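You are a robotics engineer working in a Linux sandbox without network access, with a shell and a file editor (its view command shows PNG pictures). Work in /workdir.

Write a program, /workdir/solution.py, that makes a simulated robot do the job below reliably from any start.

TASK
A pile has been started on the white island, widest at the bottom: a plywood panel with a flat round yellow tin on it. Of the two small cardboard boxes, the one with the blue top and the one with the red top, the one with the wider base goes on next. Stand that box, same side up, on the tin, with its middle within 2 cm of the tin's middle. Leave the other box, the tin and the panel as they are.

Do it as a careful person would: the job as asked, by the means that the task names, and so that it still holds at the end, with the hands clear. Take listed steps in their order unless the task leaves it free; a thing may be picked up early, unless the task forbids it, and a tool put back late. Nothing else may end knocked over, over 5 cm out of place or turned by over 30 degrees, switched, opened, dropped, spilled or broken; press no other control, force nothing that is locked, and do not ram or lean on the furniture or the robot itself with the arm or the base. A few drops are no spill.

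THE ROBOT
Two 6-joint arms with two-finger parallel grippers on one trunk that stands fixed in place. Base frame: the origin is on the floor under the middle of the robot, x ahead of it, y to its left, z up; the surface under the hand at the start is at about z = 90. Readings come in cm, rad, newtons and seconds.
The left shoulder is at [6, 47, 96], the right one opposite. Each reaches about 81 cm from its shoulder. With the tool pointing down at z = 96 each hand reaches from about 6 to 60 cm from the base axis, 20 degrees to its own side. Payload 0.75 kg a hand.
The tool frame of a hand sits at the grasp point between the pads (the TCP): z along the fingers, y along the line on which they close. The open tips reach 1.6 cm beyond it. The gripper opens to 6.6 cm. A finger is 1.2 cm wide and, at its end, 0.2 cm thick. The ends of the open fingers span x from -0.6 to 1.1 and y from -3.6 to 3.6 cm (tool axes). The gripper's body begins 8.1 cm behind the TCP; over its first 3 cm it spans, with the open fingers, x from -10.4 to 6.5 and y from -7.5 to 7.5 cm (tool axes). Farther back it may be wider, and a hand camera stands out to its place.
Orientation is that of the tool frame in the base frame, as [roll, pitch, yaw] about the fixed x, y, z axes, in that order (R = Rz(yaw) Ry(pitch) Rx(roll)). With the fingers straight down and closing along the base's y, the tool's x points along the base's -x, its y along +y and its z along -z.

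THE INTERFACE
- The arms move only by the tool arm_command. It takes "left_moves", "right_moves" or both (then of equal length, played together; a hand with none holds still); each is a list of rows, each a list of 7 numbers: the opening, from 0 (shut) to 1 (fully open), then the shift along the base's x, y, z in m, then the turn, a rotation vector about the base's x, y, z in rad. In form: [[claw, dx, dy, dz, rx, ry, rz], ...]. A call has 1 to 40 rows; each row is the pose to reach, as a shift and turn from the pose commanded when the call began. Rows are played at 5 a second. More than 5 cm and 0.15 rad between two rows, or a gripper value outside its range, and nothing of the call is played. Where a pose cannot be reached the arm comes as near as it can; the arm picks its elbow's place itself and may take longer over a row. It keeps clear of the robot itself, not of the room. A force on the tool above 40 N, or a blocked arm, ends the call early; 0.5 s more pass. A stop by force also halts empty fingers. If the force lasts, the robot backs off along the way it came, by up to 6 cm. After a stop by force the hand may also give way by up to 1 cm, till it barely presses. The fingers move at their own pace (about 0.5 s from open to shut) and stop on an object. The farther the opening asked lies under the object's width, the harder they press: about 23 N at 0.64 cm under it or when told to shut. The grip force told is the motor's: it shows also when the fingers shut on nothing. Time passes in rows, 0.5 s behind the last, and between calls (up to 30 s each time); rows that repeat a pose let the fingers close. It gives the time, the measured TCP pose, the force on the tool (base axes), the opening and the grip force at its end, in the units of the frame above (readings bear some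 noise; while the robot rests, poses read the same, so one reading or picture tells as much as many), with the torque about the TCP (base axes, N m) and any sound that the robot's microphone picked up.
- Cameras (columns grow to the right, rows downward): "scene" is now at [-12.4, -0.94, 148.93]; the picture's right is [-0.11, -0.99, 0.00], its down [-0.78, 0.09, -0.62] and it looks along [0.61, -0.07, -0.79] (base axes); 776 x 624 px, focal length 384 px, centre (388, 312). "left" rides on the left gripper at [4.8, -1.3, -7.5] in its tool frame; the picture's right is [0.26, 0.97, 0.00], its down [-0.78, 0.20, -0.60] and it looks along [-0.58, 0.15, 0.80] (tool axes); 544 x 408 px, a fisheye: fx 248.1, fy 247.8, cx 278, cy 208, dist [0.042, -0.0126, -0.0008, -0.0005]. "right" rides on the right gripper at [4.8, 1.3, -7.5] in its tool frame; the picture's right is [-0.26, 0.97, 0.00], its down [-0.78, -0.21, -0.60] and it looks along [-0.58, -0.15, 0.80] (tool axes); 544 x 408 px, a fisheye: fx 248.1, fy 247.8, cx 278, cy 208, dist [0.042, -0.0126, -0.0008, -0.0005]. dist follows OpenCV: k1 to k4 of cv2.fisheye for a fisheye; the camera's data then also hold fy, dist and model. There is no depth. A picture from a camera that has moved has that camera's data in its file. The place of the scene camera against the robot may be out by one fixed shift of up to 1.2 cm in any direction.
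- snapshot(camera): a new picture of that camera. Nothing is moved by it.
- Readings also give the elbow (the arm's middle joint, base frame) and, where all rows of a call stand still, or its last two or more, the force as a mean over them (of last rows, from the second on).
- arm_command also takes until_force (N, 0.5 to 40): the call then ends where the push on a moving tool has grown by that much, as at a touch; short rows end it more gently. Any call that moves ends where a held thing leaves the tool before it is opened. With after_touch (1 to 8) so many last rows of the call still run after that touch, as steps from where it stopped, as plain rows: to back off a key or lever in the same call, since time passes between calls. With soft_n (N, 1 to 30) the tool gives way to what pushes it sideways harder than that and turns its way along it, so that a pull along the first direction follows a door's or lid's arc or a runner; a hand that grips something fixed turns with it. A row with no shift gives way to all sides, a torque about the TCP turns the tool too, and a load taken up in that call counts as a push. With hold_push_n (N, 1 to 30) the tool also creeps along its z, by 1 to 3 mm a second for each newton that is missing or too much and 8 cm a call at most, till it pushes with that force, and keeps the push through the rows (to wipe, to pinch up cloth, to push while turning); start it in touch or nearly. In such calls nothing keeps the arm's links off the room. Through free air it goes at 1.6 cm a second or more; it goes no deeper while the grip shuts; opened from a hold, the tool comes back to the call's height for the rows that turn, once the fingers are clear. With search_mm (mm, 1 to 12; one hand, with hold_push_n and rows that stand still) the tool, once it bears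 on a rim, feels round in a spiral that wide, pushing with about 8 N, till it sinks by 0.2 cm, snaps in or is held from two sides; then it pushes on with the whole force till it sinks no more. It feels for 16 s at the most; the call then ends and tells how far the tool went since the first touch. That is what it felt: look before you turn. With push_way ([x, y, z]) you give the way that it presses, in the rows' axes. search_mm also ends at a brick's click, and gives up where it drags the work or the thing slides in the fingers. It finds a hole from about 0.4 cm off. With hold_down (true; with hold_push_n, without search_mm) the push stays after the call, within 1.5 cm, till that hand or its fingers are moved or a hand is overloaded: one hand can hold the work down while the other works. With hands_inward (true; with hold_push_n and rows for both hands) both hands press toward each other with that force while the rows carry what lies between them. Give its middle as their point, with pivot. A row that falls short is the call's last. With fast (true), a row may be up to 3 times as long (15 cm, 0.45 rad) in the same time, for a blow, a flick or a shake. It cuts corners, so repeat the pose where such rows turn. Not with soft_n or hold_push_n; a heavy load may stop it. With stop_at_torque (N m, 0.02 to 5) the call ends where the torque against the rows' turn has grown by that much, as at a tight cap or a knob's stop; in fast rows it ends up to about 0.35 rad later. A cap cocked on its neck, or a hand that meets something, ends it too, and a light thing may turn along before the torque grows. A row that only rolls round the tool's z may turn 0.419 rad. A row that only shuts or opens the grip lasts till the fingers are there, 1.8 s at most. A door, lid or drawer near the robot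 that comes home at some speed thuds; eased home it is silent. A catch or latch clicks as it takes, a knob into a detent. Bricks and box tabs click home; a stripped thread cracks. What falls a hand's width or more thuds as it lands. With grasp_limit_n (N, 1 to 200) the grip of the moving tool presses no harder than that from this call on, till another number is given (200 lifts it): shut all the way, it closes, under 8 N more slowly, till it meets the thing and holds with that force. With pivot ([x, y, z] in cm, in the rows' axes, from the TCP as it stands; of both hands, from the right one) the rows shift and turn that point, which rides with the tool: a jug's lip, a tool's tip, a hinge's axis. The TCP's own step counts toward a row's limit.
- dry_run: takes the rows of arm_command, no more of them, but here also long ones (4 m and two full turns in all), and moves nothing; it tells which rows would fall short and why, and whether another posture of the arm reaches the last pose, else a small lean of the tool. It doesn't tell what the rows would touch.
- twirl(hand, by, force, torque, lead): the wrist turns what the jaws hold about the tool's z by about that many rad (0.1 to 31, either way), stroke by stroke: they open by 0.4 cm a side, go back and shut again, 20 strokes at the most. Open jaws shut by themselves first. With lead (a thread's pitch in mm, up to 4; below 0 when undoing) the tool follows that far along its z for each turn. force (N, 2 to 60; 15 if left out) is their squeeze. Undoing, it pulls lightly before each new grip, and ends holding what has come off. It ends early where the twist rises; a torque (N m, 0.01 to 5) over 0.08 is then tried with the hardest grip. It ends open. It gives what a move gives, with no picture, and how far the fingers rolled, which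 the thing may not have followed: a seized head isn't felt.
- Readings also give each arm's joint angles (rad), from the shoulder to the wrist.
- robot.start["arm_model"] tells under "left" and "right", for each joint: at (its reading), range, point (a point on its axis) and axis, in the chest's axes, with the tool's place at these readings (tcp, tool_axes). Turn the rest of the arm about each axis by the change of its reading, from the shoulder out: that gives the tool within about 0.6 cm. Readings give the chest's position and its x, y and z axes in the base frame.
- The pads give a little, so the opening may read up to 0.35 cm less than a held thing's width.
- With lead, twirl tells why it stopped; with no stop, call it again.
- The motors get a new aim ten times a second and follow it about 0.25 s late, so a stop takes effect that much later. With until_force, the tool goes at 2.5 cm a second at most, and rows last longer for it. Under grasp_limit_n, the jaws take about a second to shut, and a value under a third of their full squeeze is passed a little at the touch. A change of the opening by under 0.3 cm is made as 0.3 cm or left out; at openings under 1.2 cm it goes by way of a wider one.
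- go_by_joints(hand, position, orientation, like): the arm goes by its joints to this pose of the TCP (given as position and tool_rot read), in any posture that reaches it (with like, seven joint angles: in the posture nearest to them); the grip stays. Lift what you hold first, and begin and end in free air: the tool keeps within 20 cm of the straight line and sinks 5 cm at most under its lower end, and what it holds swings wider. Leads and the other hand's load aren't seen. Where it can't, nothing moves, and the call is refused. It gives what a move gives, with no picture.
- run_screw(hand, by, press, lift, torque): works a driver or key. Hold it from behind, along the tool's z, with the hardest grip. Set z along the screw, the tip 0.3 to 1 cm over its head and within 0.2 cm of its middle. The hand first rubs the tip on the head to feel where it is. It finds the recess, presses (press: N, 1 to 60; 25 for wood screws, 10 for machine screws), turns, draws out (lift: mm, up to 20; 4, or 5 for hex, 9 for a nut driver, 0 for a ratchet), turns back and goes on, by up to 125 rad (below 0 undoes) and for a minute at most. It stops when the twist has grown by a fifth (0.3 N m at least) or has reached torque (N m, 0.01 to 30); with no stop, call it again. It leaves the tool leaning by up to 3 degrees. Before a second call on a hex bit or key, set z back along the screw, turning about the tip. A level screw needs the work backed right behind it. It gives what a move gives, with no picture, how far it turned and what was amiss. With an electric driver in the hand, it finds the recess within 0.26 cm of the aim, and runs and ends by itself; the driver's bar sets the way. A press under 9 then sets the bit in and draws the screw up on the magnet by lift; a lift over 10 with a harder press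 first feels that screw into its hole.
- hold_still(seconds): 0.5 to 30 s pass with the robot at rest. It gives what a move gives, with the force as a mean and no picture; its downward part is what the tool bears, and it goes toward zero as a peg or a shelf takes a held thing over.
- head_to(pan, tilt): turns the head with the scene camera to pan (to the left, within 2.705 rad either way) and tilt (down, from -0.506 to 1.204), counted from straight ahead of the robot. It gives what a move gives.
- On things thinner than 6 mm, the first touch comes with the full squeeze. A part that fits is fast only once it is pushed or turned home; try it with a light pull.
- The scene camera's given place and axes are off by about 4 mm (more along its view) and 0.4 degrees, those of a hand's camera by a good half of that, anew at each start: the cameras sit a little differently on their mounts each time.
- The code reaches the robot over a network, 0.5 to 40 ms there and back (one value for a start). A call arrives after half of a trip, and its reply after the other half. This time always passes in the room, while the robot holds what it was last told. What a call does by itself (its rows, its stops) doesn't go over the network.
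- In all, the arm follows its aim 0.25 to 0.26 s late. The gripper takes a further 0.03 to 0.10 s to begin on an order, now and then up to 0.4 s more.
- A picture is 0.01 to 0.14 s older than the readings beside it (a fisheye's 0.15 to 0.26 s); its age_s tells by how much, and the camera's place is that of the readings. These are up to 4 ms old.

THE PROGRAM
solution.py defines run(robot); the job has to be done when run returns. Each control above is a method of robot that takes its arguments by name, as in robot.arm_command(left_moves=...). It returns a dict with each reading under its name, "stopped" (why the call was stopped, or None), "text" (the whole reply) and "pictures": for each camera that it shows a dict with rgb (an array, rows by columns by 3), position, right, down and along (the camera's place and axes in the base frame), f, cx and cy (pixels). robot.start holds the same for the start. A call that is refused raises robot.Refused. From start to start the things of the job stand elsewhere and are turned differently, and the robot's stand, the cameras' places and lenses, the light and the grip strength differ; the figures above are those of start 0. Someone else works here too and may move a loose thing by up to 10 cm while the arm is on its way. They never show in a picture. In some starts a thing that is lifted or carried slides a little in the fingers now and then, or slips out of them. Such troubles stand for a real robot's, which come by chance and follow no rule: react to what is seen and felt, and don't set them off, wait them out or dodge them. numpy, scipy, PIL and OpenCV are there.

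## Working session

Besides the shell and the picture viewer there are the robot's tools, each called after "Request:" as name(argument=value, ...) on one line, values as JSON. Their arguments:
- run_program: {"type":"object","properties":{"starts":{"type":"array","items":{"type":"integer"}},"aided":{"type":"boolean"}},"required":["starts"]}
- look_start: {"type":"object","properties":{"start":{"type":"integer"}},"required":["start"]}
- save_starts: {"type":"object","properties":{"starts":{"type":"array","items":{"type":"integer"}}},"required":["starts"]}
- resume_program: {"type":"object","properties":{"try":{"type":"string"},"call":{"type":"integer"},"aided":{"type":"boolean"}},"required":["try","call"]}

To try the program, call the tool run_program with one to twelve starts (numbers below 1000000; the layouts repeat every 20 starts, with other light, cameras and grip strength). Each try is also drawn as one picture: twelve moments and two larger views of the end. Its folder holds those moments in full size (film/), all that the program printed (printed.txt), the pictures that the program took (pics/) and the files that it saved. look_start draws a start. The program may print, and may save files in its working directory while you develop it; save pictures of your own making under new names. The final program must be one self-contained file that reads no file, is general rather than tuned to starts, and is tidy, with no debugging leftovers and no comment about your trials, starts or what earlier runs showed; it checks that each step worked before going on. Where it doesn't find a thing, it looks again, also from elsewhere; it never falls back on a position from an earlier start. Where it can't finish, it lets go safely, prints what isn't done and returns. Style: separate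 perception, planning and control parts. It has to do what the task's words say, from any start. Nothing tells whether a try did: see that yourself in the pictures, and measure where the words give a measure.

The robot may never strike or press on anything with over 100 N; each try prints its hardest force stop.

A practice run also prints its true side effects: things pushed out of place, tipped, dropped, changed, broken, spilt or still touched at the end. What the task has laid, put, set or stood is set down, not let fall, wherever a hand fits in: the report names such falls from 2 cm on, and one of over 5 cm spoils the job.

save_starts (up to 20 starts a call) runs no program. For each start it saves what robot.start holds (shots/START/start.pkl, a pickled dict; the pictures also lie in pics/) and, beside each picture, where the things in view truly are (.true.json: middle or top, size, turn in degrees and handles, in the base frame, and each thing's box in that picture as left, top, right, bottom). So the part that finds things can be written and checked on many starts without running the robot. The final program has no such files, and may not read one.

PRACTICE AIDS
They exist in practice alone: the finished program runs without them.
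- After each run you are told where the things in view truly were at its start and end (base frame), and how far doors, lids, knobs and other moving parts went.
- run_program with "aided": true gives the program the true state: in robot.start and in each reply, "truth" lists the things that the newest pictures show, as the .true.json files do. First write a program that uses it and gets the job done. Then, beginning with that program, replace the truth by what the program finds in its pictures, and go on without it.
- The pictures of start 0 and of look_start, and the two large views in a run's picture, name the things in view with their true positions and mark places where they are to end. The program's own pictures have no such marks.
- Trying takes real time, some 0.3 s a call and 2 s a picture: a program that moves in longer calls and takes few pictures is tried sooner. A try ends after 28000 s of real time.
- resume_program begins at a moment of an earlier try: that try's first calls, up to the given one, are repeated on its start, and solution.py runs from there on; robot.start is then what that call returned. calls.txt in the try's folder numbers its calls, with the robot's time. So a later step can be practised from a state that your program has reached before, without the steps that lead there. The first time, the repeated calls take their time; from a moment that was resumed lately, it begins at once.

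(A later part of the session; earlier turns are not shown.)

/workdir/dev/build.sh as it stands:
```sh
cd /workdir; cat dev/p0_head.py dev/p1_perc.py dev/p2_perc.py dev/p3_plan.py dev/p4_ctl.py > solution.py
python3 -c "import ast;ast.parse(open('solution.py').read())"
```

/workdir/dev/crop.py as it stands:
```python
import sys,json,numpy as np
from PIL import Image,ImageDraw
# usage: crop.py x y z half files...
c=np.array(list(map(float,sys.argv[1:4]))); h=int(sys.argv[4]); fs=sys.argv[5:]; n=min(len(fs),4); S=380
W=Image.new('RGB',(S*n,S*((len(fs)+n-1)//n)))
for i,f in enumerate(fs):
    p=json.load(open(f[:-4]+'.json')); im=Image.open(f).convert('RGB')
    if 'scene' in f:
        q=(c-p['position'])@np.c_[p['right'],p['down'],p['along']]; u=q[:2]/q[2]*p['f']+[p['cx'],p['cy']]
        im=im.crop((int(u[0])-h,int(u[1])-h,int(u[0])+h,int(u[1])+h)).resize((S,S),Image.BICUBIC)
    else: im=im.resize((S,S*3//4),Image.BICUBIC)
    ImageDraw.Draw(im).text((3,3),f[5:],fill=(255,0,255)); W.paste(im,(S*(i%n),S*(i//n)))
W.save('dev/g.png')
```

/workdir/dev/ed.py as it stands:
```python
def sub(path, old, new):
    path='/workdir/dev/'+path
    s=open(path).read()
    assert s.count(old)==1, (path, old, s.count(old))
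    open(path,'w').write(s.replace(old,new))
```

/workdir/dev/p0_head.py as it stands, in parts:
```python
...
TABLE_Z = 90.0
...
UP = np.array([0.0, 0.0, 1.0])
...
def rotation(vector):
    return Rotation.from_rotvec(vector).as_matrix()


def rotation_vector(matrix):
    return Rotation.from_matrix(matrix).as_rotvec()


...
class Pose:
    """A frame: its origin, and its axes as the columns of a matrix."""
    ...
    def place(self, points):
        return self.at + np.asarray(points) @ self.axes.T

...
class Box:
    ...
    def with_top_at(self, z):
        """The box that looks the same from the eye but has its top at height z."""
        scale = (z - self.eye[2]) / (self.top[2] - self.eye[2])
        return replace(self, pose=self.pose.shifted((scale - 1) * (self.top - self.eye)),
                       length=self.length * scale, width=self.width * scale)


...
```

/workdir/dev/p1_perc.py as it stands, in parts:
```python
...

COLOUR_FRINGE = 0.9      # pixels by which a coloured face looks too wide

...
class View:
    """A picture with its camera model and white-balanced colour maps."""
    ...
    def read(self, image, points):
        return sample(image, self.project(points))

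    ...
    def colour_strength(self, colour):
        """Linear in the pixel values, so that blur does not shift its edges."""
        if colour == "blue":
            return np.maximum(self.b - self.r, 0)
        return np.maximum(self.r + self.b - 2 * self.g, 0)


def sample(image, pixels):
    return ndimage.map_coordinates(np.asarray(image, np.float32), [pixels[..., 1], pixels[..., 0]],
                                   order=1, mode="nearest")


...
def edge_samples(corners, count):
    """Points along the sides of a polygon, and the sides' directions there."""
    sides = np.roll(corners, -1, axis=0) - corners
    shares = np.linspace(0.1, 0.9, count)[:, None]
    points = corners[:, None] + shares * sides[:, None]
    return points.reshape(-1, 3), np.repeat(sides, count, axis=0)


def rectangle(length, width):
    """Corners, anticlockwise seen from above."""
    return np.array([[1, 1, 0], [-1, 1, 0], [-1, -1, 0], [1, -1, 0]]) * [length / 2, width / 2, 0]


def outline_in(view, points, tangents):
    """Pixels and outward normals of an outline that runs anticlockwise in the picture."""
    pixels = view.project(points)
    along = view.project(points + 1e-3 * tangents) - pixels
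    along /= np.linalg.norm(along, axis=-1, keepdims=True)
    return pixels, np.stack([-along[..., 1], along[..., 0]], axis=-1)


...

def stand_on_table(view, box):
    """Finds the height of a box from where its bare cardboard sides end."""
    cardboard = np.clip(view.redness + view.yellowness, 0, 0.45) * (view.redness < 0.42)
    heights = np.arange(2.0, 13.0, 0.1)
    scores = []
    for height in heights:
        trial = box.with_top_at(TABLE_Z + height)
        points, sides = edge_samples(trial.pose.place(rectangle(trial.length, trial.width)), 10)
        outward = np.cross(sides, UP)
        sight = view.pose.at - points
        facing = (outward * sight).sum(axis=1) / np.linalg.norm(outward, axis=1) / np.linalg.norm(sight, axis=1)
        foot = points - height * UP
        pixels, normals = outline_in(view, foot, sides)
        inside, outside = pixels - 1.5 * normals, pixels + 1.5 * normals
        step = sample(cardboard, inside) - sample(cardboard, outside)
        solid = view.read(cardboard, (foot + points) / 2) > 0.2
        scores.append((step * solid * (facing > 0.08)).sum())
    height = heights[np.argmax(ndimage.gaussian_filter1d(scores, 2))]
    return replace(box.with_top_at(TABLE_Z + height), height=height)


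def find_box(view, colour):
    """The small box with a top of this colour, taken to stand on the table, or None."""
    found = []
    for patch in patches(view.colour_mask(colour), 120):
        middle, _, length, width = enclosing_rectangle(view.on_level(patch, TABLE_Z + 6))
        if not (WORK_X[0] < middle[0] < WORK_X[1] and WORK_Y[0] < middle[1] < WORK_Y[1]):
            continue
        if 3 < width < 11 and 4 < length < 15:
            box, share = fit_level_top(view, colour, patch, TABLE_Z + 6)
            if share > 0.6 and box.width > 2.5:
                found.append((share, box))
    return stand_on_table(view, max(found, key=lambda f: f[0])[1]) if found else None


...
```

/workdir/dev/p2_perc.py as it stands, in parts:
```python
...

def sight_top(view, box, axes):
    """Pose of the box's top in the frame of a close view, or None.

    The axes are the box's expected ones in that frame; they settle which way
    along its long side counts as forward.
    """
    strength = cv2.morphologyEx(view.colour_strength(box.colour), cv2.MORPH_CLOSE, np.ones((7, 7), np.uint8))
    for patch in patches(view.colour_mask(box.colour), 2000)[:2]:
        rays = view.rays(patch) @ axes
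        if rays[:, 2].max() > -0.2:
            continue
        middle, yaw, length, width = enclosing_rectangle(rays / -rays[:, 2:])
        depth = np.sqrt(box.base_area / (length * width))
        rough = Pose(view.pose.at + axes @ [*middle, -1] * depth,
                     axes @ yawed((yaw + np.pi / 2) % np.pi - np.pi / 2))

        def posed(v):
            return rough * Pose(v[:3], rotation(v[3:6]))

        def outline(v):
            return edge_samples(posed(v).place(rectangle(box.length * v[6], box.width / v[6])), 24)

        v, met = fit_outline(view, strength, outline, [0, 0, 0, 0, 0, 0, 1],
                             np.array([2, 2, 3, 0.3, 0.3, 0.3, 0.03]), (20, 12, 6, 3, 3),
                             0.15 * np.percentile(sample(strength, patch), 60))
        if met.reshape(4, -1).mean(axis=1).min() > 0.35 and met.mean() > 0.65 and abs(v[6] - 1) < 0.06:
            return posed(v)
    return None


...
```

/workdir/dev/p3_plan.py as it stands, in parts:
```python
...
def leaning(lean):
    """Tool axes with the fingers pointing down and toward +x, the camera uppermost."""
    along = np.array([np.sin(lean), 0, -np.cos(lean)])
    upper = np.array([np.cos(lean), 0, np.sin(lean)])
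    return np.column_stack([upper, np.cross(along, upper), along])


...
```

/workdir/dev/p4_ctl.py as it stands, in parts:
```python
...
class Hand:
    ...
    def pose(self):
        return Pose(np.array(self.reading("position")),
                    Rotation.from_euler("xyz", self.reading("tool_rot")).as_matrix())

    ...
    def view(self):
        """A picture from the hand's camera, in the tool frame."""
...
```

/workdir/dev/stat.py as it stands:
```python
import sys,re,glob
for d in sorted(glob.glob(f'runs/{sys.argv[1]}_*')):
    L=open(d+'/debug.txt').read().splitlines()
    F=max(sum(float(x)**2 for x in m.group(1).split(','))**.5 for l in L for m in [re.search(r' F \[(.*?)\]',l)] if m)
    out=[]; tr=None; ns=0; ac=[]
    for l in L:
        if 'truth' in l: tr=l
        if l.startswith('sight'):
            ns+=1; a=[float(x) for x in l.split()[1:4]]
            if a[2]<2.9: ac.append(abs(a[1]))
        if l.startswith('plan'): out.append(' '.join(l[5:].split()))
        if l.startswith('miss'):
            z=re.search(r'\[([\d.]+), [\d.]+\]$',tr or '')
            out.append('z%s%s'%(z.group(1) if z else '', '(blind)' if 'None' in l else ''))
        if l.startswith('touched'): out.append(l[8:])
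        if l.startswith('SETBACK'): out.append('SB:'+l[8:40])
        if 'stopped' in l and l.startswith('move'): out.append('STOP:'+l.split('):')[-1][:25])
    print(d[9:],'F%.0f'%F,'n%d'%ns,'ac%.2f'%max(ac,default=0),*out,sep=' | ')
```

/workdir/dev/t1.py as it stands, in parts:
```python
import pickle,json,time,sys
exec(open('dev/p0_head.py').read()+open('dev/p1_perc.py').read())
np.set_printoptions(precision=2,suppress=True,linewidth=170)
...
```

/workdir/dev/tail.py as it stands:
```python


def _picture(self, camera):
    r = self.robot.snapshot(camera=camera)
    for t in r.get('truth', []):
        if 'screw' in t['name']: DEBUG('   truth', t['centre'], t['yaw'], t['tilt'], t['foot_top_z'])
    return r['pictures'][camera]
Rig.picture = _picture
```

```bash
cd /workdir; for s in 101 118 115; do echo == $s; grep -A12 -m1 PRELUDE runs/014_start$s/debug.txt | grep -E "truth|survey|plan|sight" | cut -c1-200; done; python3 dev/stat.py 014 | cut -c1-330; for s in 101 118 115 100 104 134; do grep -n -i "head_to" runs/014_start$s/calls.txt | head -4 | cut -c1-80; ls runs/014_start$s/pics/*scene.png | tr '\n' ' ' | sed 's/runs[^ ]*pics.//g'; echo; done
```

```text
== 101
   truth [20.7, -13.7, 92.5] 49.0 0 [90.0, 95.0]
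survey [ 19.06 -12.76  97.  ] yaw 50 [8.11 5.79 7.  ] other [ 8.9  -3.08 97.9 ] tin [27.93  5.65 93.2 ] True
plan right [49.79 26.   49.79] cost 6.6 z 100.8
   truth [20.7, -13.7, 92.5] 49.0 0 [90.0, 95.0]
   truth [20.7, -13.7, 92.5] 49.0 0 [90.0, 95.0]
sight -0.02 2.87 13.84 [-6.92 -1.19  4.32] box by arm [ 21.14 -14.88  95.74] skew [-1.77 -6.09  0.  ]
   truth [20.7, -13.7, 92.5] 49.0 0 [90.0, 95.0]
== 118
   truth [24.1, -14.7, 92.5] -104.0 0 [90.0, 95.0]
survey [ 26.5 -15.   92. ] yaw 77 [8.86 6.14 2.  ] other [ 5.87  0.51 98.4 ] tin [24.87  9.07 93.2 ] True
plan right [ 76.5  42.  121.5] cost 16.2 z 95.8
   truth [24.1, -14.7, 92.5] -104.0 0 [90.0, 95.0]
   truth [24.1, -14.7, 92.5] -104.0 0 [90.0, 95.0]
sight 0.10 -2.41 9.74 [-1.46  3.01  2.82] box by arm [ 23.99 -14.58  94.71] skew [-1.41 -0.92  0.  ]
   truth [24.1, -14.7, 92.5] -104.0 0 [90.0, 95.0]
sight 0.11 0.36 4.72 [-1.16 -0.27  0.24] box by arm [ 24.25 -14.84  94.64] skew [-1.49 -1.71  0.  ]
== 115
   truth [15.3, -12.5, 92.5] -6.0 0 [90.0, 95.0]
survey [ 16.06 -11.83  95.  ] yaw 174 [8.46 6.01 5.  ] other [13.65  0.63 98.1 ] tin [32.59  9.33 93.2 ] True
plan right [174.49  42.    94.49] cost 5.8 z 98.8
   truth [15.3, -12.5, 92.5] -6.0 0 [90.0, 95.0]
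   truth [15.3, -12.5, 92.5] -6.0 0 [90.0, 95.0]
sight -0.41 -0.67 11.98 [0.76 3.2  0.56] box by arm [ 15.43 -12.7   95.55] skew [-0.57 -2.75  0.  ]
   truth [15.3, -12.5, 92.5] -6.0 0 [90.0, 95.0]
sight 0.09 0.05 6.56 [0.47 0.22 0.58] box by arm [ 15.47 -12.68  95.47] skew [-1.26 -2.79  0.  ]
start100 | F32 | n13 | ac0.12 | SB:PRELUDE-END | right [35.92 32. 50.92] cost 5.6 z 99.1 | z95.4 | True gap -0.65 | z93.1
start101 | F28 | n13 | ac0.13 | SB:PRELUDE-END | right [49.79 26. 49.79] cost 6.6 z 100.8 | z94.8(blind) | True gap 0.06 | z93.1(blind)
start102 | F26 | n17 | ac0.10 | SB:PRELUDE-END | right [172.81 42. 92.81] cost 7.3 z 98.9 | z94.8 | True gap -0.13 | z93.1
start104 | F24 | n14 | ac0.10 | SB:PRELUDE-END | right [33.64 26. 48.64] cost 6.7 z 98.7 | z95.1(blind) | True gap -0.25 | z93.1(blind)
start107 | F28 | n14 | ac0.08 | SB:PRELUDE-END | right [178.03 37. 98.03] cost 5.8 z 98.7 | z95.1 | True gap -0.33 | z93.1
start115 | F25 | n28 | ac0.20 | SB:PRELUDE-END | right [174.49 42. 94.49] cost 5.8 z 98.8 | SB:the hand's camera does not see t | right [131.98 37. 86.98] cost 4.0 z 99.5 | SB:the hand's camera does not see t | right [132.27 37. 87.27] cost 5.9 z 99.5 | z95.3 | True gap -0.55 | z93.1
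start118 | F26 | n43 | ac0.19 | SB:PRELUDE-END | right [ 76.5 42. 121.5] cost 16.2 z 95.8 | SB:the box hangs by its rim and is  | right [ 80.61 42. 125.61] cost 14.9 z 95.8 | SB:the box hangs by its rim and is  | right [ 84.36 42. 129.36] cost 19.4 z 95.8 | SB:the box hangs by its rim and is  | left [ -91.88 42. -171.88] cost 23
start134 | F27 | n16 | ac0.14 | SB:PRELUDE-END | right [89.63 26. 89.63] cost 5.2 z 99.9 | z94.9 | True gap 0.02 | z93.1
3:3 6.2 s head_to
29:29 44.9 s head_to
70:70 98.6 s head_to
000_scene.png 005_scene.png 008_scene.png 036_scene.png 040_scene.png 060_scene.png 063_scene.png 066_scene.png 067_scene.png 073_scene.png 083_scene.png 
3:3 7.5 s head_to
16:16 25.2 s head_to
42:42 67.6 s head_to
70:70 112.0 s head_to
000_scene.png 005_scene.png 008_scene.png 021_scene.png 024_scene.png 053_scene.png 056_scene.png 072_scene.png 088_scene.png 091_scene.png 106_scene.png 122_scene.png 124_scene.png 139_scene.png 153_scene.png 155_scene.png 167_scene.png 177_scene.png 179_scene.png 193_scene.png 206_scene.png 208_scene.png 222_scene.png 235_scene.png 237_scene.png 253_scene.png 266_scene.png 
3:3 7.0 s head_to
31:31 42.2 s head_to
65:65 83.7 s head_to
92:92 117.7 s head_to
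000_scene.png 005_scene.png 008_scene.png 038_scene.png 041_scene.png 061_scene.png 078_scene.png 081_scene.png 110_scene.png 112_scene.png 132_scene.png 135_scene.png 138_scene.png 139_scene.png 145_scene.png 153_scene.png 
3:3 7.4 s head_to
31:31 45.9 s head_to
70:70 101.3 s head_to
000_scene.png 005_scene.png 008_scene.png 038_scene.png 041_scene.png 059_scene.png 062_scene.png 065_scene.png 066_scene.png 073_scene.png 083_scene.png 
3:3 7.1 s head_to
31:31 46.4 s head_to
70:70 99.5 s head_to
000_scene.png 005_scene.png 008_scene.png 038_scene.png 041_scene.png 061_scene.png 064_scene.png 067_scene.png 068_scene.png 074_scene.png 083_scene.png 
3:3 7.9 s head_to
13:13 29.1 s head_to
41:41 69.4 s head_to
81:81 115.0 s head_to
000_scene.png 005_scene.png 008_scene.png 018_scene.png 021_scene.png 052_scene.png 055_scene.png 075_scene.png 078_scene.png 081_scene.png 082_scene.png 089_scene.png 098_scene.png 
```

```bash
cd /workdir; python3 dev/crop.py 20 -13 93 55 runs/014_start101/pics/036_scene.png runs/014_start118/pics/053_scene.png runs/014_start118/pics/088_scene.png runs/014_start100/pics/038_scene.png runs/014_start104/pics/038_scene.png runs/014_start134/pics/052_scene.png runs/014_start115/pics/038_scene.png runs/014_start115/pics/078_scene.png; grep -v "^move" runs/014_start115/debug.txt | sed -n '/PRELUDE/,$p' | uniq | cut -c1-170 | head -70
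```

```text
SETBACK PRELUDE-END
   truth [15.3, -12.5, 92.5] -6.0 0 [90.0, 95.0]
found [array([ 16.06, -11.83,  95.  ,   8.46,   6.01]), array([13.65,  0.63, 98.1 ,  7.09,  4.54])] Tin(top=array([32.59,  9.33, 93.2 ]), radius=np.float64(3.990649329639
survey [ 16.06 -11.83  95.  ] yaw 174 [8.46 6.01 5.  ] other [13.65  0.63 98.1 ] tin [32.59  9.33 93.2 ] True
plan right [174.49  42.    94.49] cost 5.8 z 98.8
   truth [15.3, -12.5, 92.5] -6.0 0 [90.0, 95.0]
unmoved [0.   0.01 0.01]
   truth [15.3, -12.5, 92.5] -6.0 0 [90.0, 95.0]
sight -0.41 -0.67 11.98 [0.76 3.2  0.56] box by arm [ 15.43 -12.7   95.55] skew [-0.57 -2.75  0.  ]
   truth [15.3, -12.5, 92.5] -6.0 0 [90.0, 95.0]
sight 0.09 0.05 6.56 [0.47 0.22 0.58] box by arm [ 15.47 -12.68  95.47] skew [-1.26 -2.79  0.  ]
   truth [15.3, -12.5, 92.5] -6.0 0 [90.0, 95.0]
sight -0.05 0.11 4.13 [-0.06  0.34 -0.  ] box by arm [ 15.54 -12.59  95.46] skew [-0.96 -3.06  0.  ]
   truth [15.3, -12.5, 92.5] -6.0 0 [90.0, 95.0]
sight 0.03 0.09 3.59 [0.05 0.05 0.03] box by arm [ 15.55 -12.59  95.45] skew [-1.   -3.16  0.  ]
   truth [15.3, -12.5, 92.5] -6.0 0 [90.0, 95.0]
sight -0.02 0.03 1.99 [-0.09 -0.35  0.22] box by arm [ 15.55 -12.53  95.46] skew [-0.89 -2.77  0.  ]
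   truth [15.3, -12.5, 92.5] -6.0 0 [90.0, 95.0]
sight 0.00 0.10 0.48 [-0.29 -0.74  0.43] box by arm [ 15.53 -12.52  95.47] skew [-0.72 -2.4   0.  ]
   truth [15.3, -12.5, 92.5] -6.0 0 [90.0, 95.0]
sight 0.02 -0.12 0.01 [-0.38  0.03  0.09] box by arm [ 15.53 -12.5   95.46] skew [-0.71 -2.14  0.  ]
   truth [15.3, -12.4, 92.5] -6.0 0 [90.0, 95.0]
   truth [15.4, -12.2, 95.9] -4.0 1 [93.3, 98.4]
hold [-0.01  0.01  0.01] [-0.65  0.15 -0.09]
   truth [15.4, -12.2, 95.9] -4.0 1 [93.3, 98.4]
   truth [24.0, -4.6, 96.7] -49.0 2 [94.0, 99.4]
   truth [24.0, -4.6, 96.7] -49.0 2 [94.1, 99.4]
SETBACK the hand's camera does not see the box where it should be
   truth [23.8, -4.7, 92.5] -48.0 0 [90.0, 95.0]
found [array([24.63, -3.96, 95.1 ,  8.39,  6.05]), array([13.68,  0.62, 98.1 ,  7.1 ,  4.6 ])] Tin(top=array([32.59,  9.32, 93.2 ]), radius=np.float64(3.981629821012693))
survey [24.7  -3.97 95.  ] yaw 132 [8.46 6.01 5.  ] other [13.68  0.62 98.1 ] tin [32.59  9.32 93.2 ] True
plan right [131.98  37.    86.98] cost 4.0 z 99.5
   truth [23.8, -4.7, 92.5] -48.0 0 [90.0, 95.0]
unmoved [0.01 0.01 0.01]
   truth [23.8, -4.7, 92.5] -48.0 0 [90.0, 95.0]
sight 0.41 -1.09 11.52 [-0.84  4.49  0.63] box by arm [24.06 -5.07 95.35] skew [-1.2  -3.01  0.  ]
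   truth [23.8, -4.7, 92.5] -48.0 0 [90.0, 95.0]
sight -0.18 0.23 6.12 [0.78 0.18 0.4 ] box by arm [24.16 -4.97 95.38] skew [-1.72 -2.61  0.  ]
   truth [23.8, -4.7, 92.5] -48.0 0 [90.0, 95.0]
sight 0.12 0.25 3.92 [-0.27  0.15  0.51] box by arm [24.18 -4.91 95.31] skew [-1.61 -2.77  0.  ]
   truth [23.8, -4.7, 92.5] -48.0 0 [90.0, 95.0]
sight -0.04 -0.06 3.56 [ 0.31  0.18 -0.01] box by arm [24.23 -4.92 95.34] skew [-2.1  -2.79  0.  ]
   truth [23.8, -4.7, 92.5] -48.0 0 [90.0, 95.0]
sight 0.02 0.20 2.11 [0.09 0.17 0.01] box by arm [24.2 -4.9 95.3] skew [-2.01 -2.89  0.  ]
   truth [23.8, -4.7, 92.5] -48.0 0 [90.0, 95.0]
sight -0.13 0.04 0.61 [-0.42 -1.27 -0.05] box by arm [24.23 -4.87 95.33] skew [-1.04 -2.42  0.  ]
   truth [23.8, -4.7, 92.5] -48.0 0 [90.0, 95.0]
sight 0.08 -0.04 0.04 [-0.12 -0.05  0.27] box by arm [24.24 -4.87 95.31] skew [-0.91 -2.25  0.  ]
   truth [23.9, -4.6, 92.5] -48.0 0 [90.0, 95.0]
SETBACK the hand's camera does not see the box where it should be
   truth [23.9, -4.6, 92.5] -48.0 0 [90.0, 95.0]
found [array([24.66, -3.85, 95.2 ,  8.36,  6.03]), array([13.67,  0.62, 98.1 ,  7.09,  4.59])] Tin(top=array([32.59,  9.34, 93.2 ]), radius=np.float64(3.9844112251617325)
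survey [24.8  -3.87 95.  ] yaw 132 [8.46 6.01 5.  ] other [13.67  0.62 98.1 ] tin [32.59  9.34 93.2 ] True
plan right [132.27  37.    87.27] cost 5.9 z 99.5
   truth [23.9, -4.6, 92.5] -48.0 0 [90.0, 95.0]
unmoved [0.   0.03 0.  ]
   truth [23.9, -4.6, 92.5] -48.0 0 [90.0, 95.0]
sight 0.31 -1.06 11.83 [-0.75  3.84  0.56] box by arm [24.1  -4.9  95.37] skew [-1.01 -2.68  0.  ]
   truth [23.9, -4.6, 92.5] -48.0 0 [90.0, 95.0]
sight 0.01 0.21 6.23 [0.9  0.51 0.8 ] box by arm [24.22 -4.89 95.35] skew [-1.86 -2.59  0.  ]
   truth [23.9, -4.6, 92.5] -48.0 0 [90.0, 95.0]
sight -0.10 0.13 3.90 [0.11 0.09 0.38] box by arm [24.29 -4.82 95.31] skew [-1.99 -2.59  0.  ]
   truth [23.9, -4.6, 92.5] -48.0 0 [90.0, 95.0]
sight 0.03 0.07 3.59 [-0.33  0.06  0.01] box by arm [24.24 -4.78 95.28] skew [-1.75 -2.84  0.  ]
   truth [23.9, -4.6, 92.5] -48.0 0 [90.0, 95.0]
sight -0.00 0.02 2.12 [-0.19 -0.21 -0.15] box by arm [24.31 -4.77 95.32] skew [-1.6 -2.6  0. ]
   truth [23.9, -4.6, 92.5] -48.0 0 [90.0, 95.0]
sight 0.07 0.11 0.64 [-0.25 -0.87 -0.06] box by arm [24.31 -4.75 95.29] skew [-0.97 -2.33  0.  ]
   truth [23.9, -4.6, 92.5] -48.0 0 [90.0, 95.0]
sight -0.01 -0.06 0.05 [-0.17 -0.12  0.06] box by arm [24.32 -4.72 95.31] skew [-0.83 -2.41  0.  ]
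```

View /workdir/dev/g.png

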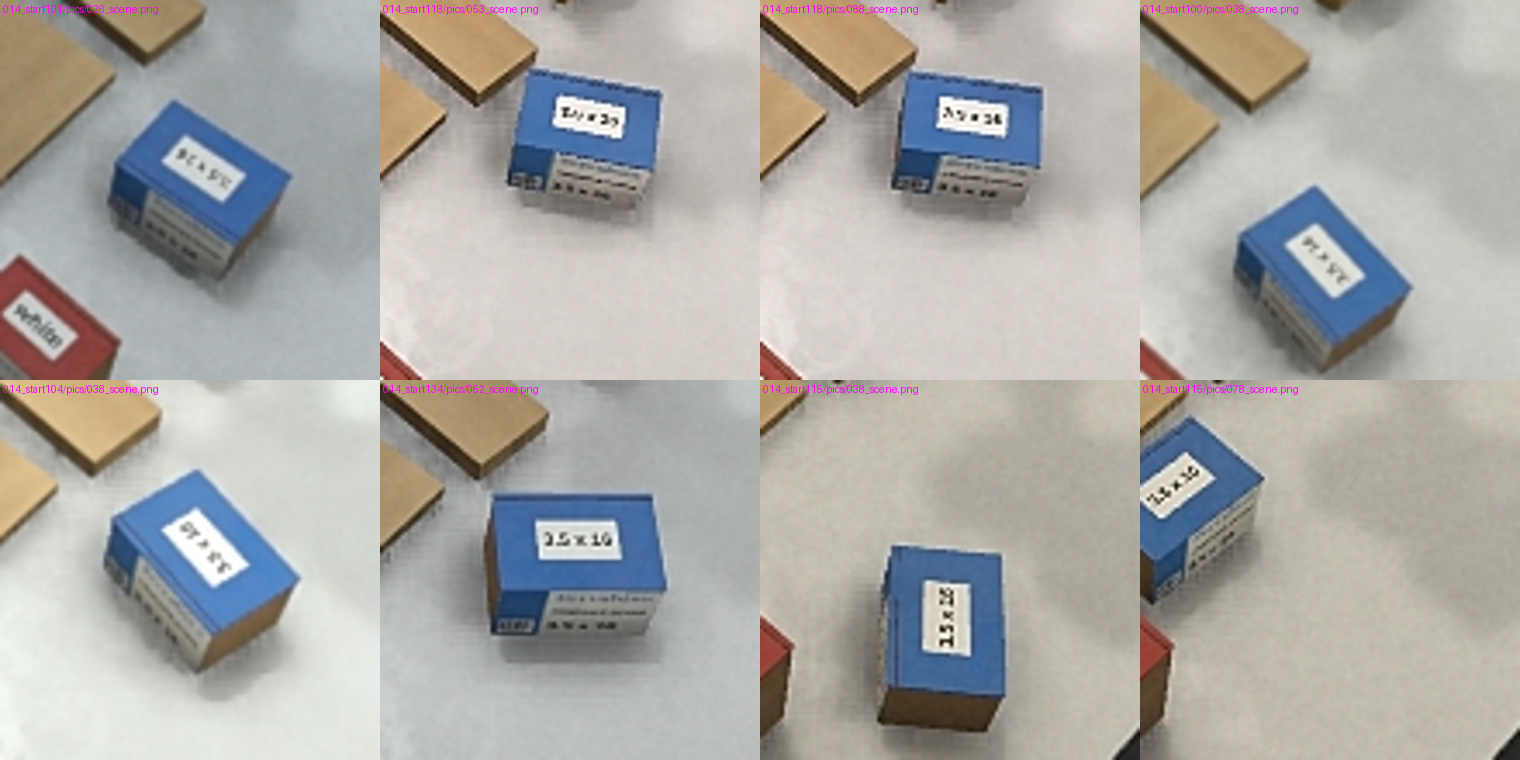

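```bash
cd /workdir; cat > dev/mkset.py <<'E'
# survey pictures: the first scene picture after each head_to call, with the true blue box
import glob,re,json,pickle
items=[]
for d in sorted(glob.glob('runs/0*')):
    try: L=open(d+'/debug.txt').read().splitlines()
    except: continue
    sc=sorted(glob.glob(d+'/pics/*_scene.png'))[1:]
    # map by order of scene snapshots is unknown, so use find-lines: keep pictures with parked hands only
    calls=open(d+'/calls.txt').read().splitlines()
    items+= [(f) for f in sc]
print(len(items)); print(open('runs/014_start101/calls.txt').read()[:600]); print(open('runs/014_start101/pics/036_scene.json').read()[:600])
E
python3 dev/mkset.py
```

```text
637
1 2.2 s arm_command
2 5.1 s arm_command
3 6.2 s head_to
4 6.2 s snapshot
5 11.9 s arm_command
6 11.9 s snapshot
7 12.4 s snapshot
8 14.0 s arm_command
9 14.0 s snapshot
10 15.9 s arm_command
11 16.0 s snapshot
12 17.5 s arm_command
13 17.5 s snapshot
14 19.1 s arm_command
15 19.1 s snapshot
16 20.3 s arm_command
17 20.3 s snapshot
18 22.3 s arm_command
19 22.3 s snapshot
20 29.1 s arm_command
21 30.2 s arm_command
22 32.5 s arm_command
23 34.9 s arm_command
24 36.5 s arm_command
25 38.3 s arm_command
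26 39.2 s arm_command
27 41.4 s arm_command
28 43.9 s arm_command
29 44.9 s head_to
30 44.9 s 
{"position": [-13.24, -0.0, 147.94], "right": [-0.0007, -1.0, 0.0], "down": [-0.8571, 0.0006, -0.5151], "along": [0.5151, -0.0004, -0.8571], "f": 304.1, "cx": 388.0, "cy": 312.0, "age_s": 0.048}
```

```bash
cd /workdir; cat > dev/mkset.py <<'E'
import glob,re,json,pickle
items=[]
for d in sorted(glob.glob('runs/0*')):
    try: L=open(d+'/debug.txt').read().splitlines()
    except: continue
    pics=sorted(f for f in glob.glob(d+'/pics/*.png') if '/000_' not in f)
    calls=[l.split()[-1] for l in open(d+'/calls.txt') if l.strip()]
    snaps=[i for i,c in enumerate(calls) if c=='snapshot']
    if len(snaps)!=len(pics): continue
    sv=[p for i,p in zip(snaps,pics) if calls[i-1]=='head_to']
    tr=[L[i-1] for i,l in enumerate(L) if l.startswith('found')]
    if len(sv)!=len(tr): continue
    for p,t in zip(sv,tr):
        if 'truth' in t:
            n=[float(x) for x in re.findall(r'-?[\d.]+',t)]
            items.append((p,n))
print(len(items)); pickle.dump(items,open('dev/set.pkl','wb'))
E
python3 dev/mkset.py; cat > dev/t11.py <<'E'
import sys,json,pickle
from PIL import Image
exec(''.join(open(f'dev/{n}.py').read() for n in ('p0_head','p1_perc','p2_perc')))
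def load(f):
    p=json.load(open(f[:-4]+'.json')); p['rgb']=np.array(Image.open(f).convert('RGB')); return p
import os
if not os.path.exists('dev/fits.pkl'):
    keep=stand_on_table; stand_on_table=lambda v,b:b; F=[]
    for f,n in pickle.load(open('dev/set.pkl','rb')):
        if abs(n[2]-92.5)>.1: continue
        v=View(load(f)); F.append((f,n,[(lambda b:b and (b.colour,b.pose.at,b.pose.axes,b.length,b.width,b.height,b.eye))(find_box(v,c)) for c in ('blue','red')]))
    pickle.dump(F,open('dev/fits.pkl','wb')); stand_on_table=keep
exec(open('dev/cand.py').read())
R=[]
for f,n,bs in pickle.load(open('dev/fits.pkl','rb')):
    v=View(load(f))
    if None in bs: print(f,'missing'); continue
    bs=[Box(b[0],Pose(b[1],b[2]),*b[3:]) for b in bs]
    e=[fn(v,b).height-h for fn in FNS for b,h in zip(bs,(5,8.5))]; R.append(e)
    if max(abs(np.array(e)))>.65: print(f[5:],n[3],np.round(e,1))
R=np.array(R); print(len(R),'mean',R.mean(0).round(2),'sd',R.std(0).round(2),'max',abs(R).max(0).round(1))
E
cat > dev/cand.py <<'E'
def make(kind):
  def f(view, box):
    if kind==0: tint = np.clip(abs(view.redness) + abs(view.yellowness), 0, 0.45)
    if kind==1: tint = np.clip(abs(view.redness) + abs(view.yellowness), 0, 0.45)+.25*np.clip(-np.log(view.light),0,1.5)
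    if kind==2: tint = np.clip(abs(view.redness) + abs(view.yellowness), 0, 0.8)*.6+.25*np.clip(-np.log(view.light),0,1.5)
    heights = np.arange(2.0, 13.0, 0.1)
    scores = []
    for height in heights:
        trial = box.with_top_at(TABLE_Z + height)
        points, sides = edge_samples(trial.pose.place(rectangle(trial.length, trial.width)), 16)
        outward = np.cross(sides, UP)
        sight = view.pose.at - points
        facing = (outward * sight).sum(axis=1) / np.linalg.norm(outward, axis=1) / np.linalg.norm(sight, axis=1)
        foot = points - height * UP
        pixels, normals = outline_in(view, foot, sides)
        inside, outside = pixels - 1.5 * normals, pixels + 1.5 * normals
        step = sample(tint, inside) - sample(tint, outside)
        solid = np.minimum(view.read(tint, (foot + points) / 2)/.3,1)
        scores.append((step * solid * np.clip(facing,0,.3)*(facing > 0.08)).sum())
    height = heights[np.argmax(ndimage.gaussian_filter1d(scores, 2))]
    return replace(box.with_top_at(TABLE_Z + height), height=height)
  return f
FNS=[stand_on_table,make(0),make(1),make(2)]
E
time python3 dev/t11.py
```

```text
185
007_start20/pics/005_scene.png -45.0 [ 0.  -0.6  0.  -0.6  0.  -0.6 -0.1 -0.7]
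014_start101/pics/005_scene.png -45.0 [-0.1 -0.6 -0.1 -0.7  0.  -0.6 -0.1 -0.6]
014_start101/pics/036_scene.png 49.0 [ 2.  -0.6 -1.7 -0.8  1.5 -0.6  1.5 -0.7]
014_start104/pics/005_scene.png -45.0 [ 0.  -0.7  0.  -0.6  0.1 -0.6 -0.1 -0.7]
014_start104/pics/038_scene.png 34.0 [-0.1 -0.7 -0.2 -0.6 -0.1 -0.6 -0.1 -0.7]
014_start107/pics/005_scene.png -45.0 [ 0.3 -0.3 -0.3 -0.3  1.  -0.3  1.2 -0.4]
014_start115/pics/078_scene.png -48.0 [ 0.1 -0.4  0.1 -0.4  0.1 -0.4  5.5 -0.5]
014_start115/pics/110_scene.png -48.0 [ 0.2 -0.4  0.1 -0.4  0.2 -0.4  5.6 -0.5]
014_start118/pics/053_scene.png -104.0 [-3.  -0.1 -1.2 -0.1 -0.1 -0.1 -1.6 -0.2]
014_start118/pics/088_scene.png -99.0 [-3.  -0.1 -1.2 -0.2  0.  -0.1 -1.6 -0.3]
014_start118/pics/122_scene.png -96.0 [-3.  -0.1 -1.4 -0.2 -0.2 -0.1 -1.7 -0.3]
014_start118/pics/153_scene.png -92.0 [ 1.8 -0.1 -1.4 -0.2  0.1 -0.2  0.2 -0.3]
014_start118/pics/177_scene.png -93.0 [ 2.6 -0.1 -1.4 -0.2  0.3 -0.1  0.3 -0.3]
014_start118/pics/206_scene.png -90.0 [ 0.7 -0.1  0.4 -0.2  0.3 -0.1  0.4 -0.3]
014_start134/pics/052_scene.png -90.0 [ 1.1 -0.1  0.6 -0.2  0.4 -0.2  0.4 -0.3]
111 mean [ 0.02 -0.24 -0.07 -0.26  0.08 -0.24  0.04 -0.36] sd [0.63 0.19 0.35 0.19 0.2  0.18 0.82 0.14] max [3.  0.7 1.7 0.8 1.5 0.6 5.6 0.7]
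real	1m21.273s
user	1m16.888s
sys	0m0.944s
```

```bash
cd /workdir; cat > dev/cand.py <<'E'
def make(wc,wd,px=1.5,fm=.3):
  def f(view, box):
    card = np.clip(view.redness + view.yellowness, 0, 0.45) * (view.redness < 0.42)
    tint = np.clip(abs(view.redness) + abs(view.yellowness), 0, 0.45)+wd*np.clip(-np.log(view.light),0,1.5)+wc*card
    heights = np.arange(2.0, 13.0, 0.1)
    scores = []
    for height in heights:
        trial = box.with_top_at(TABLE_Z + height)
        points, sides = edge_samples(trial.pose.place(rectangle(trial.length, trial.width)), 16)
        outward = np.cross(sides, UP)
        sight = view.pose.at - points
        facing = (outward * sight).sum(axis=1) / np.linalg.norm(outward, axis=1) / np.linalg.norm(sight, axis=1)
        foot = points - height * UP
        pixels, normals = outline_in(view, foot, sides)
        inside, outside = pixels - px * normals, pixels + px * normals
        step = sample(tint, inside) - sample(tint, outside)
        solid = np.minimum(view.read(tint, (foot + points) / 2)/.3,1)
        scores.append((step * solid * np.clip(facing-.08,0,fm)).sum())
    height = heights[np.argmax(ndimage.gaussian_filter1d(scores, 2))]
    return replace(box.with_top_at(TABLE_Z + height), height=height)
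  return f
FNS=[make(1,.25),make(1,.15),make(1,.25,1.0),make(1,.15,1.0,1),make(1,.4,.75,1)]
E
python3 dev/t11.py | grep -v "\-0.[67] .*\-0.[67] .*\-0.[67] .*ZZ"; ls runs/014_start115/pics/*right.png | tr '\n' ' ' | sed 's/runs[^ ]*pics.//g'
```

```text
006_start1/pics/005_scene.png -45.0 [ 0.  -0.1  0.  -0.1  0.  -0.6  0.  -0.5  0.  -0.7]
007_start20/pics/005_scene.png -45.0 [ 0.  -0.6  0.  -0.6 -0.1 -0.7 -0.1 -0.7 -0.1 -0.8]
007_start27/pics/005_scene.png -45.0 [ 0.3 -0.3  0.2 -0.3  0.  -0.4  0.  -0.4  0.8 -0.4]
013_start101/pics/005_scene.png -45.0 [ 0.  -0.4  0.  -0.4 -0.1 -0.6 -0.1 -0.6 -0.1 -0.7]
013_start104/pics/005_scene.png -45.0 [ 0.1 -0.6  0.1 -0.6  0.  -0.7  0.  -0.7  0.  -0.7]
014_start101/pics/005_scene.png -45.0 [ 0.  -0.5 -0.1 -0.6 -0.1 -0.7 -0.1 -0.7 -0.1 -0.7]
014_start101/pics/036_scene.png 49.0 [ 1.4 -0.7  1.4 -0.7  1.4 -0.8  1.4 -0.8  1.5 -0.8]
014_start104/pics/005_scene.png -45.0 [ 0.1 -0.6  0.1 -0.6  0.  -0.7  0.  -0.7  0.  -0.7]
014_start104/pics/038_scene.png 34.0 [-0.1 -0.6 -0.1 -0.6 -0.2 -0.7 -0.2 -0.7 -0.2 -0.7]
111 mean [ 0.06 -0.25  0.05 -0.25  0.01 -0.39  0.01 -0.38  0.01 -0.44] sd [0.18 0.18 0.18 0.18 0.18 0.16 0.18 0.16 0.2  0.14] max [1.4 0.7 1.4 0.7 1.4 0.8 1.4 0.8 1.5 0.8]
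000_right.png 009_right.png 011_right.png 013_right.png 015_right.png 018_right.png 020_right.png 022_right.png 024_right.png 042_right.png 044_right.png 046_right.png 049_right.png 051_right.png 053_right.png 055_right.png 058_right.png 060_right.png 063_right.png 064_right.png 082_right.png 084_right.png 086_right.png 089_right.png 091_right.png 093_right.png 095_right.png 098_right.png 099_right.png 113_right.png 115_right.png 117_right.png 119_right.png 122_right.png 124_right.png 126_right.png 128_right.png 129_right.png 131_right.png 134_right.png 137_right.png 144_right.png grep: warning: stray \ before -
grep: warning: stray \ before -
```

```bash
cd /workdir/dev; python3 - <<'E'
s=open('p1_perc.py').read()
i=s.index('def stand_on_table('); j=s.index('def find_box(')
s=s[:i]+'''def stand_on_table(view, box):
    """Finds the height of a box from where its sides, bare or printed, end on the plain table."""
    cardboard = np.clip(view.redness + view.yellowness, 0, 0.45) * (view.redness < 0.42)
    coloured = np.clip(abs(view.redness) + abs(view.yellowness), 0, 0.45)
    side_like = cardboard + coloured + 0.15 * np.clip(-np.log(view.light), 0, 1.5)
    heights = np.arange(2.0, 13.0, 0.1)
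    scores = []
    for height in heights:
        trial = box.with_top_at(TABLE_Z + height)
        points, sides = edge_samples(trial.pose.place(rectangle(trial.length, trial.width)), 16)
        outward = np.cross(sides, UP)
        sight = view.pose.at - points
        facing = (outward * sight).sum(axis=1) / np.linalg.norm(outward, axis=1) / np.linalg.norm(sight, axis=1)
        foot = points - height * UP
        pixels, normals = outline_in(view, foot, sides)
        step = sample(side_like, pixels - 1.5 * normals) - sample(side_like, pixels + 1.5 * normals)
        solid = np.minimum(view.read(side_like, (foot + points) / 2) / 0.3, 1)
        scores.append((step * solid * np.clip(facing - 0.08, 0, 0.3)).sum())
    height = heights[np.argmax(ndimage.gaussian_filter1d(scores, 2))]
    return replace(box.with_top_at(TABLE_Z + height), height=height)


'''+s[j:]
open('p1_perc.py','w').write(s)
E
cd ..; P=runs/014_start115/pics; python3 dev/crop.py 0 0 0 0 $P/060_right.png $P/063_right.png $P/064_right.png $P/095_right.png $P/098_right.png $P/099_right.png $P/131_right.png $P/137_right.png
cat > dev/t12.py <<'E'
import sys,json
from PIL import Image
src=''.join(open(f'dev/{n}.py').read() for n in ('p0_head','p1_perc','p2_perc','p3_plan'))
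src=src.replace("        if met.reshape(4, -1)","        print(met.reshape(4,-1).mean(1),v)\n        if met.reshape(4, -1)")
exec(src)
np.set_printoptions(precision=2,suppress=True,linewidth=170)
def load(f):
    p=json.load(open(f[:-4]+'.json')); p['rgb']=np.array(Image.open(f).convert('RGB')); return p
d=sys.argv[1]; white=View(load(d+'/000_right.png')).white
right=np.array([-.26,.97,0]);down=np.array([-.78,-.21,-.6]);al=np.array([-.58,-.15,.8])
for n in sys.argv[3:]:
    v=View(load(f'{d}/{n}_right.png'),white); v.pose=Pose(np.array([4.8,1.3,-7.5]),rotation(rotation_vector(np.c_[right,down,al])))
    b=Box('blue',None,8.46,6.01,5,None); print(n,end=' ')
    r=sight_top(v,b,leaning(np.radians(float(sys.argv[2]))).T); print('  ->',r and r.at)
E
python3 dev/t12.py $P 40 060 063 064 095 098 099 131 137
```

```text
060 [1. 1. 1. 1.] [ 0.02 -0.31  0.26  0.01  0.03  0.    1.01]
  -> [ 2.13  0.12 -0.62]
063 [1.   0.21 1.   1.  ] [ 0.22 -0.3   0.16  0.01  0.04  0.01  0.99]
[1. 1. 0. 0.] [ 0.02  0.58 -0.26  1.36 -0.   -0.01  1.  ]
  -> None
064 [1.   0.12 1.   1.  ] [ 0.18 -0.31  0.18  0.01  0.04  0.01  1.  ]
[1.   0.   0.   0.04] [-0.08 -2.27  0.51  0.02  0.   -0.01  1.  ]
  -> None
095 [0.92 0.58 0.96 1.  ] [-0.13 -0.31  0.19  0.   -0.05  0.    1.  ]
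  -> [ 1.86  0.06 -0.72]
098 [1.   0.33 0.92 1.  ] [-0.14 -0.3   0.19  0.   -0.05  0.    1.01]
[0.17 0.08 1.   0.96] [-6.04  5.1  20.78  1.38  0.36 -0.42  0.97]
  -> None
099 [0.96 0.29 0.92 1.  ] [-0.14 -0.3   0.2   0.   -0.05  0.    1.  ]
[0. 0. 0. 0.] [0. 0. 0. 0. 0. 0. 1.]
  -> None
131 [1.   0.38 0.92 1.  ] [-0.13 -0.3   0.17  0.   -0.05  0.    1.  ]
  -> [ 1.92  0.11 -0.63]
137 [1.   0.96 0.92 1.  ] [-0.11 -0.33  0.12 -0.   -0.04  0.01  1.01]
  -> [ 1.91  0.11 -0.63]
```

View /workdir/dev/g.png

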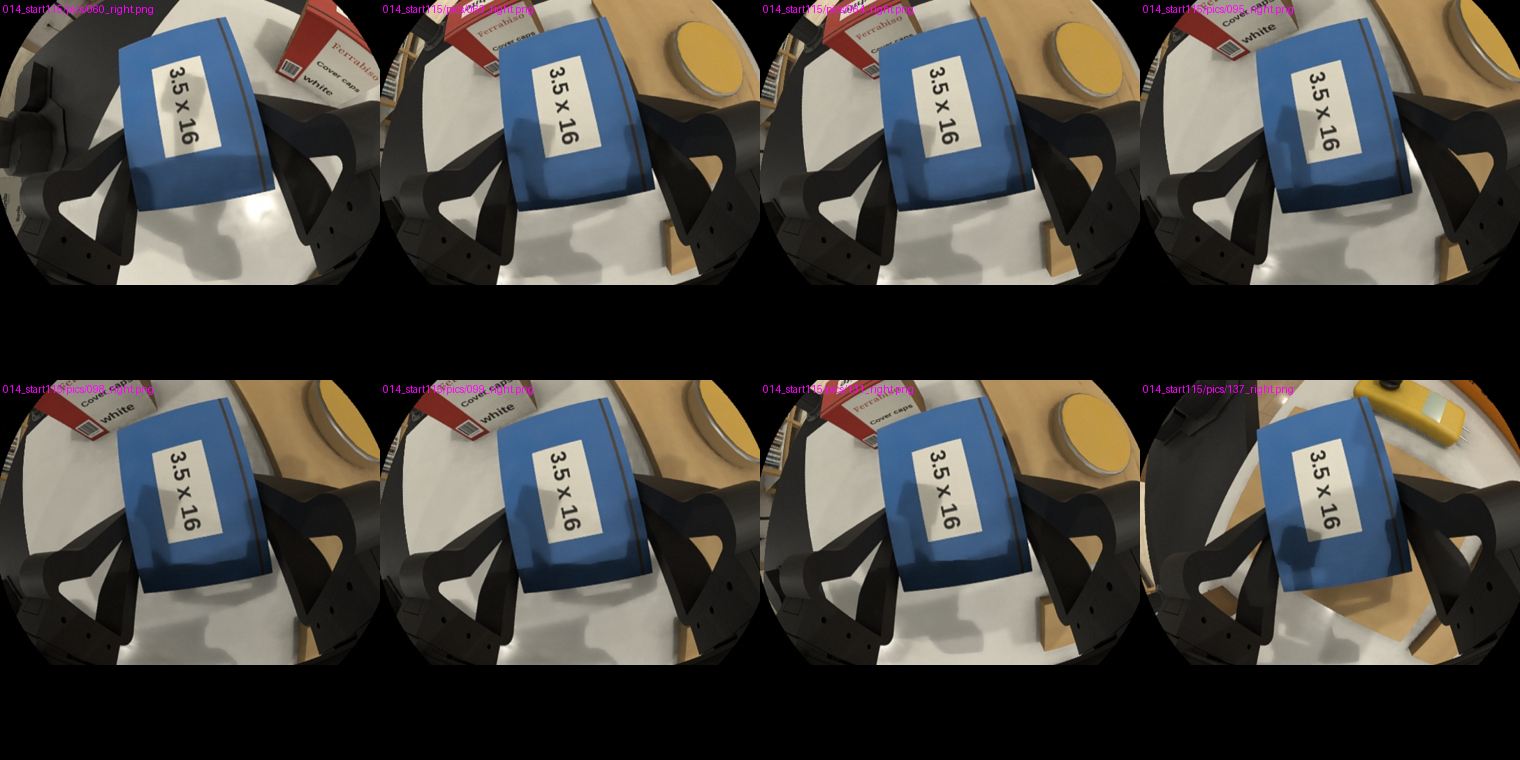

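```bash
cd /workdir; cat > dev/t13.py <<'E'
import sys,json,glob,pickle
from PIL import Image
from multiprocessing import Pool
src=''.join(open(f'dev/{n}.py').read() for n in ('p0_head','p1_perc','p2_perc','p3_plan'))
src=src.replace("        if met.reshape(4, -1)","        return np.sort(met.reshape(4,-1).mean(1)),v[6],posed(v)\n        if met.reshape(4, -1)")
src=src.replace("cv2.morphologyEx(view.colour_strength(box.colour), cv2.MORPH_CLOSE","cv2.morphologyEx(STRENGTH(view,box), cv2.MORPH_CLOSE")
exec(src)
np.set_printoptions(precision=2,suppress=True,linewidth=170)
def load(f):
    p=json.load(open(f[:-4]+'.json')); p['rgb']=np.array(Image.open(f).convert('RGB')); return p
right=np.array([-.26,.97,0]);down=np.array([-.78,-.21,-.6]);al=np.array([-.58,-.15,.8])
V=[lambda v,b:v.colour_strength(b.colour), lambda v,b:v.colour_strength(b.colour)/(v.light+.1), lambda v,b:v.colour_strength(b.colour)/np.sqrt(v.light+.03)]
def one(d):
    global STRENGTH
    white=View(load(d+'/pics/000_right.png')).white; out=[]
    for f in sorted(glob.glob(d+'/pics/*_right.png'))[1::2]:
        v=View(load(f),white); v.pose=Pose(np.array([4.8,1.3,-7.5]),rotation(rotation_vector(np.c_[right,down,al])))
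        b=Box('blue',None,8.46,6.01,5,None); r=[]
        for STRENGTH in V:
            x=sight_top(v,b,leaning(np.radians(34)).T); r.append(x and (x[0],x[1],x[2].at,x[2].axes))
        out.append((f,r))
    return out
with Pool(2) as P: R=sum(P.map(one,sorted(glob.glob('runs/01[0-4]_*'))),[])
pickle.dump(R,open('dev/sights.pkl','wb'))
ok=[r for r in R if all(r[1])]
for k in range(3):
    m=np.array([r[1][k][0] for r in ok]); dp=np.array([r[1][k][2]-r[1][0][2] for r in ok])
    print(k,len(R),len(ok),'worst side pct',np.percentile(m[:,0],[0,1,3,10,50]),'second',np.percentile(m[:,1],[0,1,3,10,50]),'dpos',np.median(dp,0),np.percentile(abs(dp),98,axis=0))
for f,r in R:
    if not all(r): print(f[5:],'none'); continue
    if min(x[0][0] for x in r)<.5: print(f[5:],*[(x[0],round(float(x[1]),2)) for x in r])
E
time OMP_NUM_THREADS=1 python3 dev/t13.py 2>&1 | sed 's/array//g' | head -60
```

```text
0 416 416 worst side pct [0.08 0.3  0.62 0.79 1.  ] second [0.21 0.79 0.88 0.96 1.  ] dpos [0. 0. 0.] [0. 0. 0.]
1 416 416 worst side pct [0.04 0.43 0.6  0.71 0.88] second [0.25 0.67 0.75 0.79 1.  ] dpos [-0.  0.  0.] [0.11 0.02 0.06]
2 416 416 worst side pct [0.08 0.44 0.67 0.71 0.92] second [0.17 0.71 0.75 0.83 1.  ] dpos [-0.  0.  0.] [0.07 0.02 0.04]
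010_start29/pics/012_right.png (([0.42, 0.79, 1.  , 1.  ]), 1.0) (([0.42, 0.79, 1.  , 1.  ]), 1.0) (([0.42, 0.79, 1.  , 1.  ]), 1.0)
010_start39/pics/012_right.png (([0.29, 0.83, 0.96, 1.  ]), 1.0) (([0.29, 0.79, 0.96, 1.  ]), 0.99) (([0.29, 0.79, 0.96, 1.  ]), 1.0)
011_start41/pics/041_right.png (([0.12, 0.21, 0.5 , 1.  ]), 0.97) (([0.12, 0.25, 0.5 , 1.  ]), 0.96) (([0.12, 0.17, 0.54, 1.  ]), 1.0)
013_start106/pics/013_right.png (([0.08, 0.62, 1.  , 1.  ]), 1.18) (([0.04, 0.67, 1.  , 1.  ]), 1.17) (([0.08, 0.67, 1.  , 1.  ]), 1.17)
014_start115/pics/064_right.png (([0.12, 1.  , 1.  , 1.  ]), 1.0) (([0.96, 0.96, 1.  , 1.  ]), 1.01) (([1., 1., 1., 1.]), 1.01)
014_start115/pics/098_right.png (([0.33, 0.92, 1.  , 1.  ]), 1.01) (([0.92, 0.96, 1.  , 1.  ]), 1.0) (([0.92, 1.  , 1.  , 1.  ]), 1.0)
014_start115/pics/129_right.png (([0.42, 0.92, 0.96, 1.  ]), 1.01) (([0.92, 1.  , 1.  , 1.  ]), 1.0) (([0.92, 1.  , 1.  , 1.  ]), 1.0)
014_start118/pics/013_right.png (([0.21, 0.46, 0.71, 1.  ]), 1.0) (([0.21, 0.46, 0.67, 1.  ]), 1.0) (([0.17, 0.46, 0.67, 1.  ]), 1.0)
real	0m51.359s
user	1m16.934s
sys	0m1.508s
```

```bash
cd /workdir/dev; python3 - <<'E'
from ed import sub
sub('p1_perc.py','''    strength = cv2.morphologyEx(view.colour_strength(box.colour), cv2.MORPH_CLOSE, np.ones((7, 7), np.uint8))
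''' if 'def sight_top' in open('p1_perc.py').read() else '''COLOUR_FRINGE = 0.9 ''','''COLOUR_FRINGE = 0.9 ''') if False else None
f='p1_perc.py' if 'def sight_top' in open('p1_perc.py').read() else 'p2_perc.py'
sub(f,'''    strength = cv2.morphologyEx(view.colour_strength(box.colour), cv2.MORPH_CLOSE, np.ones((7, 7), np.uint8))
''','''    strength = view.colour_strength(box.colour) / np.sqrt(view.light + 0.03)   # evens out the hand's shadow
    strength = cv2.morphologyEx(strength, cv2.MORPH_CLOSE, np.ones((7, 7), np.uint8))
''')
sub(f,'''        if met.reshape(4, -1).mean(axis=1).min() > 0.35 and met.mean() > 0.65 and abs(v[6] - 1) < 0.06:
''','''        sides_seen = (met.reshape(4, -1).mean(axis=1) > 0.55).sum()
        if sides_seen >= 3 and met.mean() > 0.65 and abs(v[6] - 1) < 0.06:
''')
E
cd ..; sh dev/build.sh; cat dev/tail.py dev/prelude.py >> solution.py; echo 'SEED=5' >> solution.py
```

```text
(no output)
```

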